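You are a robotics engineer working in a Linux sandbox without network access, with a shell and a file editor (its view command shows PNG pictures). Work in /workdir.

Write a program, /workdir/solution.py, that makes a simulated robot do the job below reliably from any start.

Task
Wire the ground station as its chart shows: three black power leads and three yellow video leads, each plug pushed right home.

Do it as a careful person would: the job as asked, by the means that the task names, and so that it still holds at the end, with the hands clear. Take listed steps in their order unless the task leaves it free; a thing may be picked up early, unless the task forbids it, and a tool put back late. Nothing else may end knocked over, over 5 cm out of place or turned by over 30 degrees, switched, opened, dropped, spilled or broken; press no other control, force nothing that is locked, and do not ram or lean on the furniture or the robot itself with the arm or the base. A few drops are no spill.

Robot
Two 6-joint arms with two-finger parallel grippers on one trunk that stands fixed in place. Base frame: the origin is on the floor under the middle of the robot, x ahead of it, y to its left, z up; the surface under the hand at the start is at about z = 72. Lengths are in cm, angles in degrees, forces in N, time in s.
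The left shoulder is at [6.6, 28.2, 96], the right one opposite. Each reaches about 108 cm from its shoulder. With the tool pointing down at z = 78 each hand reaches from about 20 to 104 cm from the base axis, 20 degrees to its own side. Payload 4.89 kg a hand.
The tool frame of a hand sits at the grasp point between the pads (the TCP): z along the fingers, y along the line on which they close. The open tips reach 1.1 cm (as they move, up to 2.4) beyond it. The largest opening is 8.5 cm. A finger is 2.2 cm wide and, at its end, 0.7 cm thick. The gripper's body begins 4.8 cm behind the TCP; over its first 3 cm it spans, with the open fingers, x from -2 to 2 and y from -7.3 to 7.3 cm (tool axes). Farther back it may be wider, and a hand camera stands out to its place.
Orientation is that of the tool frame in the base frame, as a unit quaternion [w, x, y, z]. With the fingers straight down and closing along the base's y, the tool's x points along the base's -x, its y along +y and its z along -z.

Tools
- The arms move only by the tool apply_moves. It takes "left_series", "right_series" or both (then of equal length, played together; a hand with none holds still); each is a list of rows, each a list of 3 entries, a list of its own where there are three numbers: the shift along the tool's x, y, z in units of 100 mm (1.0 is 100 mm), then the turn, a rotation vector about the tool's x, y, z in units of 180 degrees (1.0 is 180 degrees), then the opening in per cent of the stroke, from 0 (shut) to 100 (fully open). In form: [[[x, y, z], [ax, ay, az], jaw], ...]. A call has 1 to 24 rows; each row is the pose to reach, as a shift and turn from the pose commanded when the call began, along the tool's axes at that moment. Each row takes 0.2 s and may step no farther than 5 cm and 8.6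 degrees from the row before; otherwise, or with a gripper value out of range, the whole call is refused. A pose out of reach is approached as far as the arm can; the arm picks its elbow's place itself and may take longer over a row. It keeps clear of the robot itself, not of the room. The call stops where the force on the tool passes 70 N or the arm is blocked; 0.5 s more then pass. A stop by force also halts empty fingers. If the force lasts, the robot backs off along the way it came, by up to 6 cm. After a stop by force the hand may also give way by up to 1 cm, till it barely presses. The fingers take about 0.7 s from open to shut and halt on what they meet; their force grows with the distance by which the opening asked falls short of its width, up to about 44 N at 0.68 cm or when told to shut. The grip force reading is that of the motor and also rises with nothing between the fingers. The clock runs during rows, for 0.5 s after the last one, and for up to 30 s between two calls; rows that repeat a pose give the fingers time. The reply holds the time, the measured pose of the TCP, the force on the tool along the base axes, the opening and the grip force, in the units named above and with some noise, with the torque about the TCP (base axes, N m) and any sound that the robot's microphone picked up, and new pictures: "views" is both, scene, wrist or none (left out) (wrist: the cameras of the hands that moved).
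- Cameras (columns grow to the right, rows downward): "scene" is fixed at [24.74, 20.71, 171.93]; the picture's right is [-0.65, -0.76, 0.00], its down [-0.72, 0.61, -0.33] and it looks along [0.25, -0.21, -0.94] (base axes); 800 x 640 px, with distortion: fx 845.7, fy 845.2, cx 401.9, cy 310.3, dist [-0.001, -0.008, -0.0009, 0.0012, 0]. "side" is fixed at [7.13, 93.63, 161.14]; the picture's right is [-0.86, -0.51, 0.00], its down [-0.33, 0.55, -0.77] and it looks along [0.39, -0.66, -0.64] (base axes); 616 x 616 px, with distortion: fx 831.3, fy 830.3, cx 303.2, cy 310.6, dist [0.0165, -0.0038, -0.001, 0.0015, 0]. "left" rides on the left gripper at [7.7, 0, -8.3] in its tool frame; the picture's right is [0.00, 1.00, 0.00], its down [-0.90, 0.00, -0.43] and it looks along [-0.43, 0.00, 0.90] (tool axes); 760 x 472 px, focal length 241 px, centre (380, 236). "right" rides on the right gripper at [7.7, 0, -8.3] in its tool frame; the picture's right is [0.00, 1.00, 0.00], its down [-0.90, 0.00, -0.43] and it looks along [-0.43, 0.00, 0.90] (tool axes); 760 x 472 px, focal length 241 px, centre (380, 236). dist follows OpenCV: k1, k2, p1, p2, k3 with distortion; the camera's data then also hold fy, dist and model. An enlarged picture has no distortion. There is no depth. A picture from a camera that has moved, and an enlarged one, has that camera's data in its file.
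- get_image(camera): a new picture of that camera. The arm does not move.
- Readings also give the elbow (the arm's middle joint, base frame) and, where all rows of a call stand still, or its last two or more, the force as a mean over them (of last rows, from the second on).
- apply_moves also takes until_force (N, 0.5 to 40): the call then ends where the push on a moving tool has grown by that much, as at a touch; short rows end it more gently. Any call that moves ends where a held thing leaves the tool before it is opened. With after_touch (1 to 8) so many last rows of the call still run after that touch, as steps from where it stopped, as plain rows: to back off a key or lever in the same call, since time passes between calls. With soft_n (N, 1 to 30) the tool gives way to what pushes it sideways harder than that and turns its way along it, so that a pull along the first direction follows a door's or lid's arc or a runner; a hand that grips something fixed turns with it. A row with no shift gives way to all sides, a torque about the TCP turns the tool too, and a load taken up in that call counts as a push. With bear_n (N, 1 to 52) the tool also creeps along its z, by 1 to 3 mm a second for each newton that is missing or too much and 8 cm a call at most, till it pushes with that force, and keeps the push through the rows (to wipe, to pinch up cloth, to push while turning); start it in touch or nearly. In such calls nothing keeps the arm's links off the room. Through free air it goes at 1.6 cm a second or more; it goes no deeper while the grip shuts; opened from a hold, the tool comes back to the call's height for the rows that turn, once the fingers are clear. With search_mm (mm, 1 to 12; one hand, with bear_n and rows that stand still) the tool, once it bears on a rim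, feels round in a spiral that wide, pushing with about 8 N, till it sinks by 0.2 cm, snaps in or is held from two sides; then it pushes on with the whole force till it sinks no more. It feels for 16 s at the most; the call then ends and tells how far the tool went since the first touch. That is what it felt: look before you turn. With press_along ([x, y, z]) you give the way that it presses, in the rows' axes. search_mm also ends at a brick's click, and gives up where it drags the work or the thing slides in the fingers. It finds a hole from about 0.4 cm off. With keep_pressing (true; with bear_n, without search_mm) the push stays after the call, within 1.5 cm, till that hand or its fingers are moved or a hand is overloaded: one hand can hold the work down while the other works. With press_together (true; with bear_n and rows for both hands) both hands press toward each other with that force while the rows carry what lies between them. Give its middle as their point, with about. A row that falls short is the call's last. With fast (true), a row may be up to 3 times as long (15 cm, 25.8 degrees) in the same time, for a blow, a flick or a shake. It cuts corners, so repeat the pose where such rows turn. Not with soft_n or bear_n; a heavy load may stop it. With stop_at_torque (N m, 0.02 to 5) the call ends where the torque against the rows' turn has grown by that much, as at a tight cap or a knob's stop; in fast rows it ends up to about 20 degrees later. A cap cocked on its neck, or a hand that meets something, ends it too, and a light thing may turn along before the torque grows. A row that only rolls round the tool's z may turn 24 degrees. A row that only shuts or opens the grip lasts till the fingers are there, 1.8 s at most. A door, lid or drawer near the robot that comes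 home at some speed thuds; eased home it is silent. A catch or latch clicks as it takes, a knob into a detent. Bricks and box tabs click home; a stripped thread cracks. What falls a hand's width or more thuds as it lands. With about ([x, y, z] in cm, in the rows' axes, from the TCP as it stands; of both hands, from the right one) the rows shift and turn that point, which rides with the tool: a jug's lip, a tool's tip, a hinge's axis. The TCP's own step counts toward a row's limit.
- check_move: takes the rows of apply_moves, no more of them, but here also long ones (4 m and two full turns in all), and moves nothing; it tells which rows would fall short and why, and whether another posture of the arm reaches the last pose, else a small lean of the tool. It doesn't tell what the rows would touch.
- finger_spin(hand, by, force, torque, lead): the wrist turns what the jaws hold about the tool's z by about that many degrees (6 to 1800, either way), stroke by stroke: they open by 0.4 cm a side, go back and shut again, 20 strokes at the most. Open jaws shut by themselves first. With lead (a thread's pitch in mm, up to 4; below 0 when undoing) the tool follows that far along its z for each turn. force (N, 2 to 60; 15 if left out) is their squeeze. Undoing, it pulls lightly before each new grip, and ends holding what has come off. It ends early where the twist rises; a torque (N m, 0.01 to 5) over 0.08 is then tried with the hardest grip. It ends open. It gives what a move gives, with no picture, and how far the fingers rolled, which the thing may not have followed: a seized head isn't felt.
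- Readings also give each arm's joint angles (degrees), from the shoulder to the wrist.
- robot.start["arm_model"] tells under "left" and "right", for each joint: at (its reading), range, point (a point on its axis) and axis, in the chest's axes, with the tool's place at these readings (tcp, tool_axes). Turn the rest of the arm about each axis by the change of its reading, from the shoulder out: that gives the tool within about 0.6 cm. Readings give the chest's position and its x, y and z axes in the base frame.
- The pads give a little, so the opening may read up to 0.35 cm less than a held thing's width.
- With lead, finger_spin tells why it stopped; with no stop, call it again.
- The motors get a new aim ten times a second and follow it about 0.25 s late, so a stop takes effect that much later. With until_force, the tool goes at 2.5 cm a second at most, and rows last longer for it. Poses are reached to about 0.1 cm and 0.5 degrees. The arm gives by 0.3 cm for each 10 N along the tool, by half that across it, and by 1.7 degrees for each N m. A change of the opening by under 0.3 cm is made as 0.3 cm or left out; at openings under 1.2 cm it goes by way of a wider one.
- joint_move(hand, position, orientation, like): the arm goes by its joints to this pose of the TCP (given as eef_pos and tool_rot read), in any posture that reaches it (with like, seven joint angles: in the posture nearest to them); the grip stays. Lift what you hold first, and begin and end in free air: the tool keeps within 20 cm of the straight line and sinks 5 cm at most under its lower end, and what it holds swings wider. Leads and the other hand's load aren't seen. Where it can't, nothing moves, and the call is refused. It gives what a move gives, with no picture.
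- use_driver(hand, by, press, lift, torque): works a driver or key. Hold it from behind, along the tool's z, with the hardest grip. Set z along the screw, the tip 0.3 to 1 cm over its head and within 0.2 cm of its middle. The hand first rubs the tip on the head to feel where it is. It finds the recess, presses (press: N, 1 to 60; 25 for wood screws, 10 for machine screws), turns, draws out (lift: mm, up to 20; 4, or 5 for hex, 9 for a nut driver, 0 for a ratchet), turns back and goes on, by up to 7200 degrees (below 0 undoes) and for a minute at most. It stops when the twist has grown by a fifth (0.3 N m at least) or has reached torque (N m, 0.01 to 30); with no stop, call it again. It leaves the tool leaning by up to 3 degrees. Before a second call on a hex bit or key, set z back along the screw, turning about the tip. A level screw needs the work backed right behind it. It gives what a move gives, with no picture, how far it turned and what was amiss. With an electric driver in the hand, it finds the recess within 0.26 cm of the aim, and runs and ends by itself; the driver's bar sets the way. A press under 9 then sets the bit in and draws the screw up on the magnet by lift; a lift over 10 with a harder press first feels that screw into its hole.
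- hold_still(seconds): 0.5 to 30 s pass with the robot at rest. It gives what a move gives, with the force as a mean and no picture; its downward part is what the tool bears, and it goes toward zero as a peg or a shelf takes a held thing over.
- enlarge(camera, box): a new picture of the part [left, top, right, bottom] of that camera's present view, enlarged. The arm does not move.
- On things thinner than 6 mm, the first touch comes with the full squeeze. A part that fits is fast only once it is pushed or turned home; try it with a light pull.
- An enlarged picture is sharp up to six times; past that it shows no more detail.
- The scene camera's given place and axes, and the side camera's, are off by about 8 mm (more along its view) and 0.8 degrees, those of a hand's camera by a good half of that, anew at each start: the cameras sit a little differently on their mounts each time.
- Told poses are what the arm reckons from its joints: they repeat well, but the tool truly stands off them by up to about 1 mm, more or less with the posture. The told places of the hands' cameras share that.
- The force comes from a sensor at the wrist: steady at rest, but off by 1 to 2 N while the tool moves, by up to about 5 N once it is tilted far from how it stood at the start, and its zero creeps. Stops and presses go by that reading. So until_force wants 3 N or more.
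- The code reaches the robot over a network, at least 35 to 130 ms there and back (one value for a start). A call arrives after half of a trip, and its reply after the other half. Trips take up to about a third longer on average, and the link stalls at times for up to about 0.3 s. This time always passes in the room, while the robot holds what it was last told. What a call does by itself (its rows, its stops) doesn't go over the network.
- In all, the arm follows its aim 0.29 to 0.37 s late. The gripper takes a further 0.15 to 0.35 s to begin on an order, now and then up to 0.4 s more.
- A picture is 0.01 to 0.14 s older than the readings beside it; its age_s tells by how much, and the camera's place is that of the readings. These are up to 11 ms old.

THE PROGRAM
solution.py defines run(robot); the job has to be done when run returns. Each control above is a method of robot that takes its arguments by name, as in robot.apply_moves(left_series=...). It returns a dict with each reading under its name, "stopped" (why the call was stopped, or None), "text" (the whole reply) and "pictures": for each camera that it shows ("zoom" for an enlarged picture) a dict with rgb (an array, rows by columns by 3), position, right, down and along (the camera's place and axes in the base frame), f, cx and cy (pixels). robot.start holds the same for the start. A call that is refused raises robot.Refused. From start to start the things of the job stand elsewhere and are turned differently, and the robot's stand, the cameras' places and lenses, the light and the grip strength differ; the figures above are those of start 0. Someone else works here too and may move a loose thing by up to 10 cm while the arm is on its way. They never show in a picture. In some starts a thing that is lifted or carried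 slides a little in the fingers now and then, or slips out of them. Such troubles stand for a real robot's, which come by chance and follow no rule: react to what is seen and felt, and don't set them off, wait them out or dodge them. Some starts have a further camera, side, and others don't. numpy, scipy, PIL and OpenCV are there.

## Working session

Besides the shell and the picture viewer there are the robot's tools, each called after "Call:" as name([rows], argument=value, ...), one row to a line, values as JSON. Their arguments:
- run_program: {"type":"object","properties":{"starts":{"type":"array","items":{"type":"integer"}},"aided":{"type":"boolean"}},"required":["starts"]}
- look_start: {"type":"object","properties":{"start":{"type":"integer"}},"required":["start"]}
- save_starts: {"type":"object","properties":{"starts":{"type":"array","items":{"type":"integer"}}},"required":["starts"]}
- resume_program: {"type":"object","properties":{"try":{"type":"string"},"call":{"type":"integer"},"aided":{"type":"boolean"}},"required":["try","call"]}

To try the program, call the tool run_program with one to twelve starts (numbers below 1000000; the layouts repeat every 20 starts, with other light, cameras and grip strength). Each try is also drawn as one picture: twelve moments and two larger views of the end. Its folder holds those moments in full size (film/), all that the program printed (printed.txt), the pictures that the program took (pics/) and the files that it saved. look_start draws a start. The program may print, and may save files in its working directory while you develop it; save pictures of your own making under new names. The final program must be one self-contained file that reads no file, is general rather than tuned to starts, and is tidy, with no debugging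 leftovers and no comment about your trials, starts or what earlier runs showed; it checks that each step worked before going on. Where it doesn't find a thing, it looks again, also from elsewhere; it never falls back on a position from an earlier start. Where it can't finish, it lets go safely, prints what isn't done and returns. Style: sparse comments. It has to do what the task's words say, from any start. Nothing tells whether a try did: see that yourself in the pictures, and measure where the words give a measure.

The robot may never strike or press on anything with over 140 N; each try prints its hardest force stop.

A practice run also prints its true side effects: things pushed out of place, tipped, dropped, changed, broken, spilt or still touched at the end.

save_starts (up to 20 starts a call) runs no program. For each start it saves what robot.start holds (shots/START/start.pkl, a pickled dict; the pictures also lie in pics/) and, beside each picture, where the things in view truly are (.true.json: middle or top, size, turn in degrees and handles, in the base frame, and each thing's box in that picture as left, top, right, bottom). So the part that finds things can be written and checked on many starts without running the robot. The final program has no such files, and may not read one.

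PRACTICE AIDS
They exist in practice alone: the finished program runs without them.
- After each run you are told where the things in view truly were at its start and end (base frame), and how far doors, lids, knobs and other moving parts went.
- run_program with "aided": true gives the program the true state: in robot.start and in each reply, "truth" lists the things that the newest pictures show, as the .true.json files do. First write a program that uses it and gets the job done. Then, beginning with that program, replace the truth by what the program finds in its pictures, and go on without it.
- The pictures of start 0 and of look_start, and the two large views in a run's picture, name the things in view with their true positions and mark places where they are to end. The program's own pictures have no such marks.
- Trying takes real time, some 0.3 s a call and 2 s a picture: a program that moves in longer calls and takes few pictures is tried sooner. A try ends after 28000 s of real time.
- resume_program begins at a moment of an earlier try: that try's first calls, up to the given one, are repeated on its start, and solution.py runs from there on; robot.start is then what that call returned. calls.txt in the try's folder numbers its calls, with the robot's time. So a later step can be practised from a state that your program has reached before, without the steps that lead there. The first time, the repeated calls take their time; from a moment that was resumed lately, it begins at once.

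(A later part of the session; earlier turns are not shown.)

View /workdir/dev/m0.png

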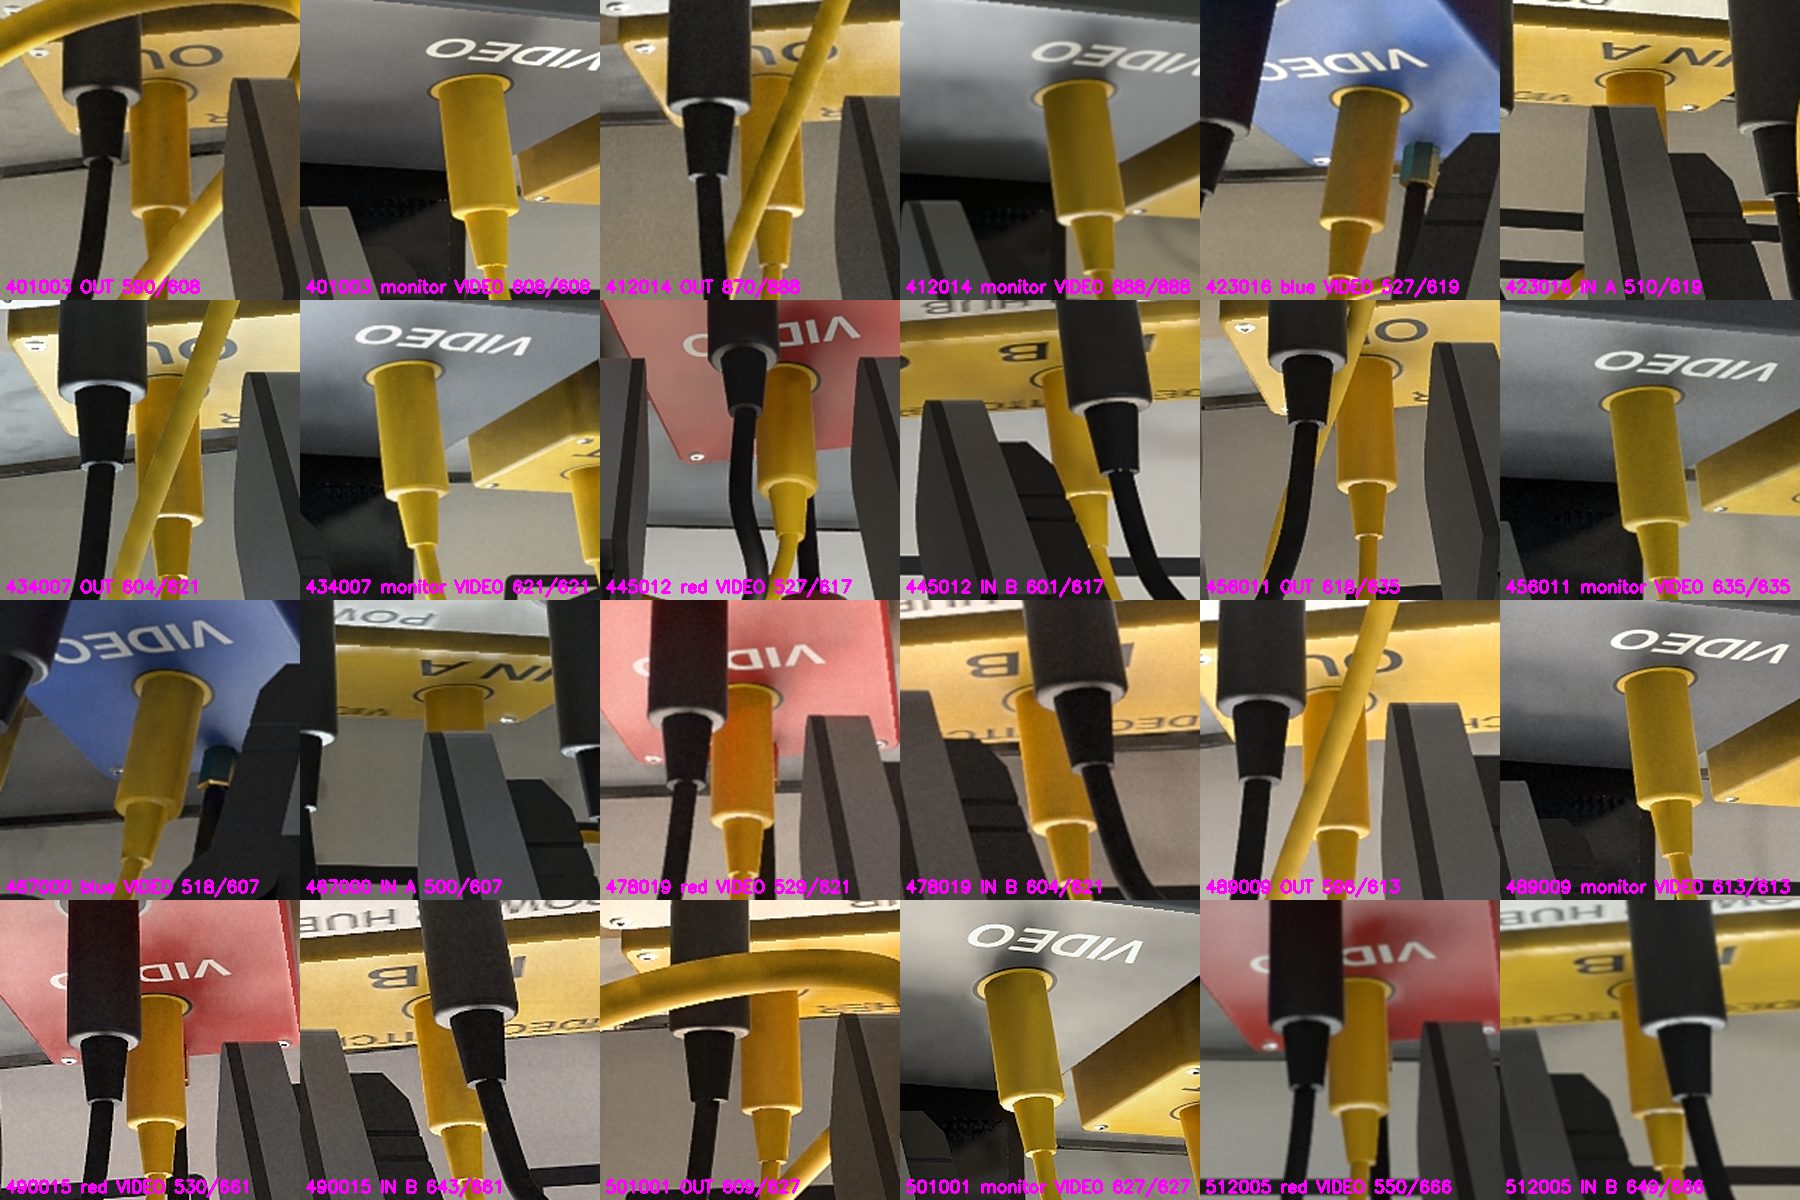

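View /workdir/dev/m1.png

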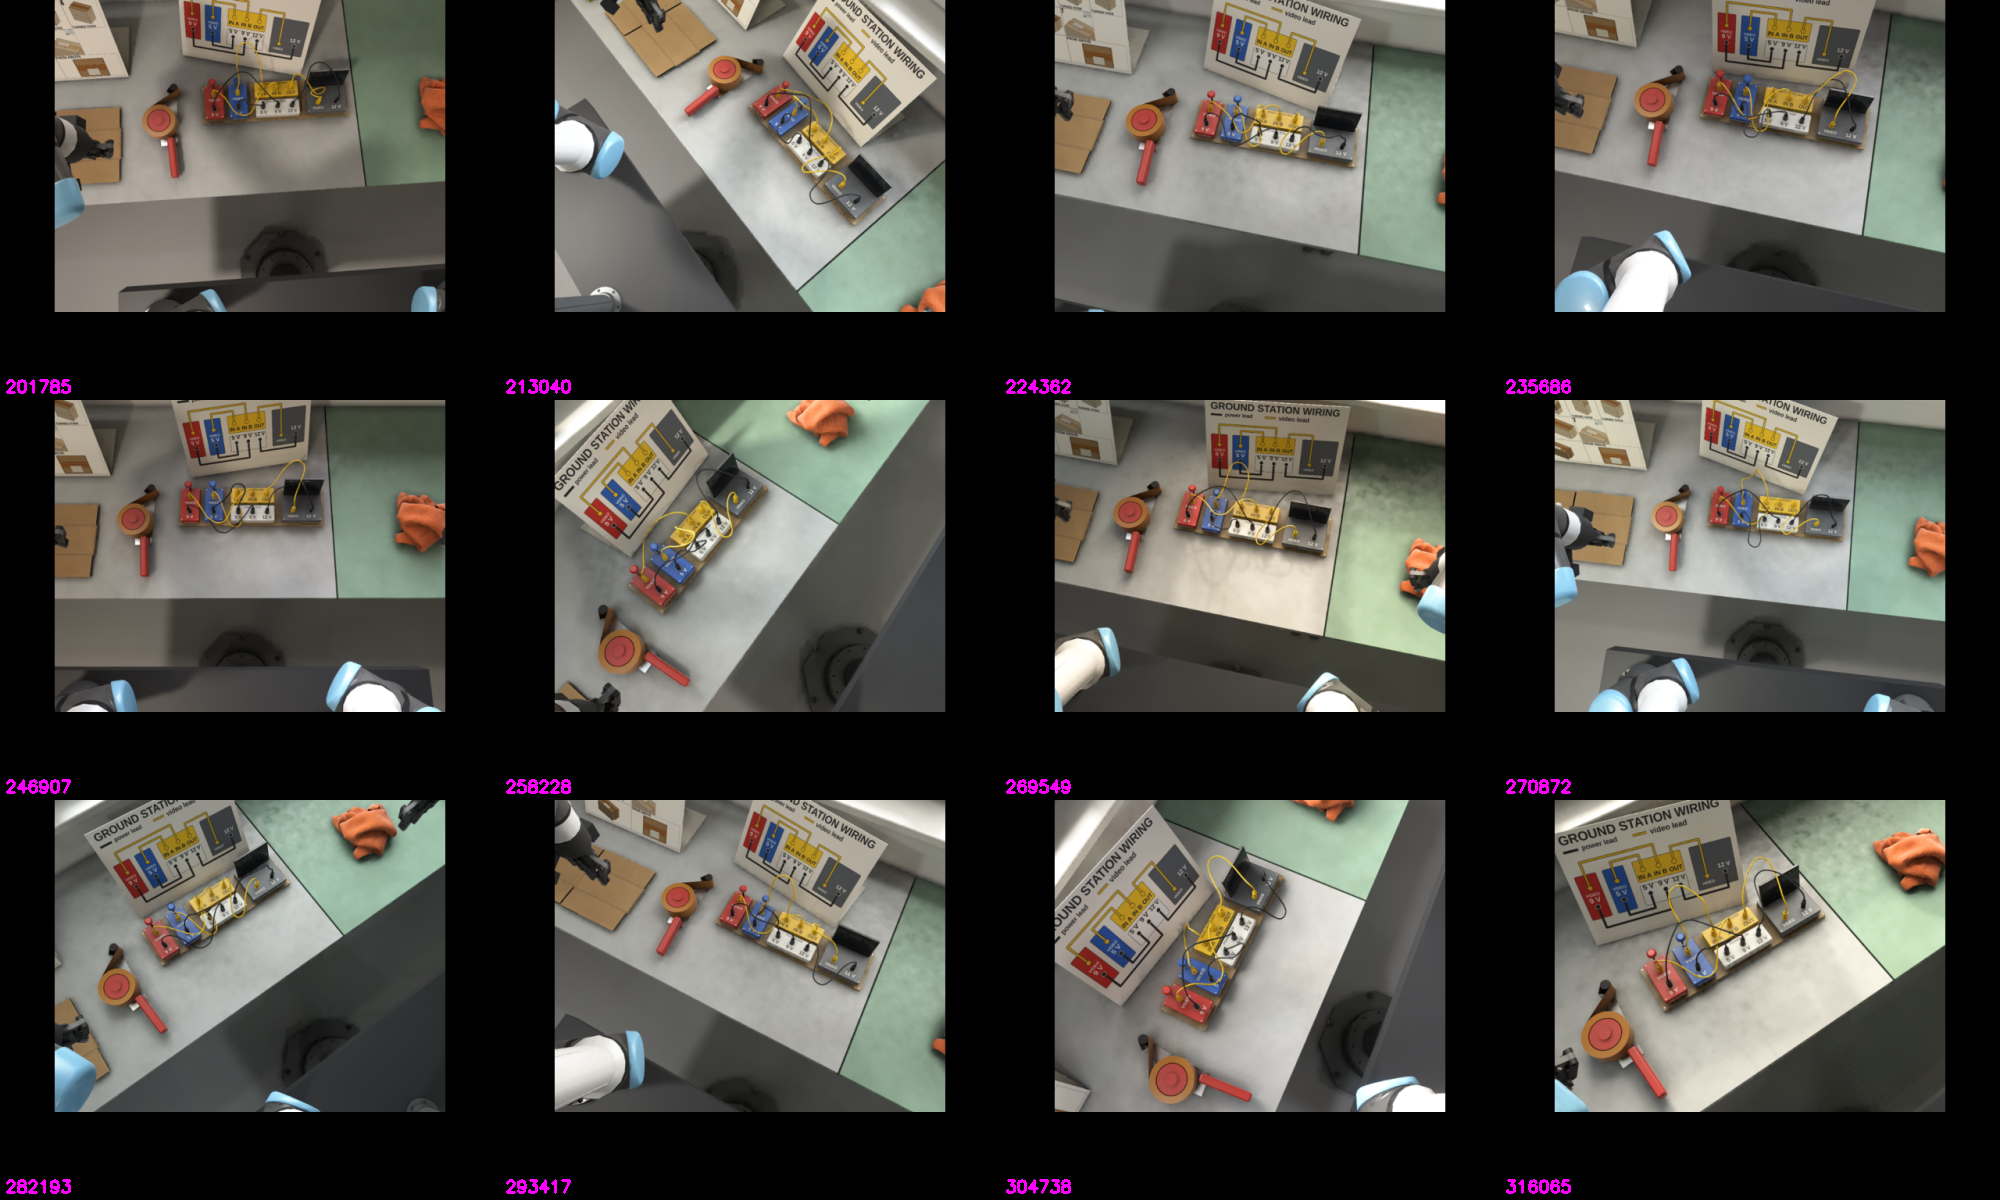

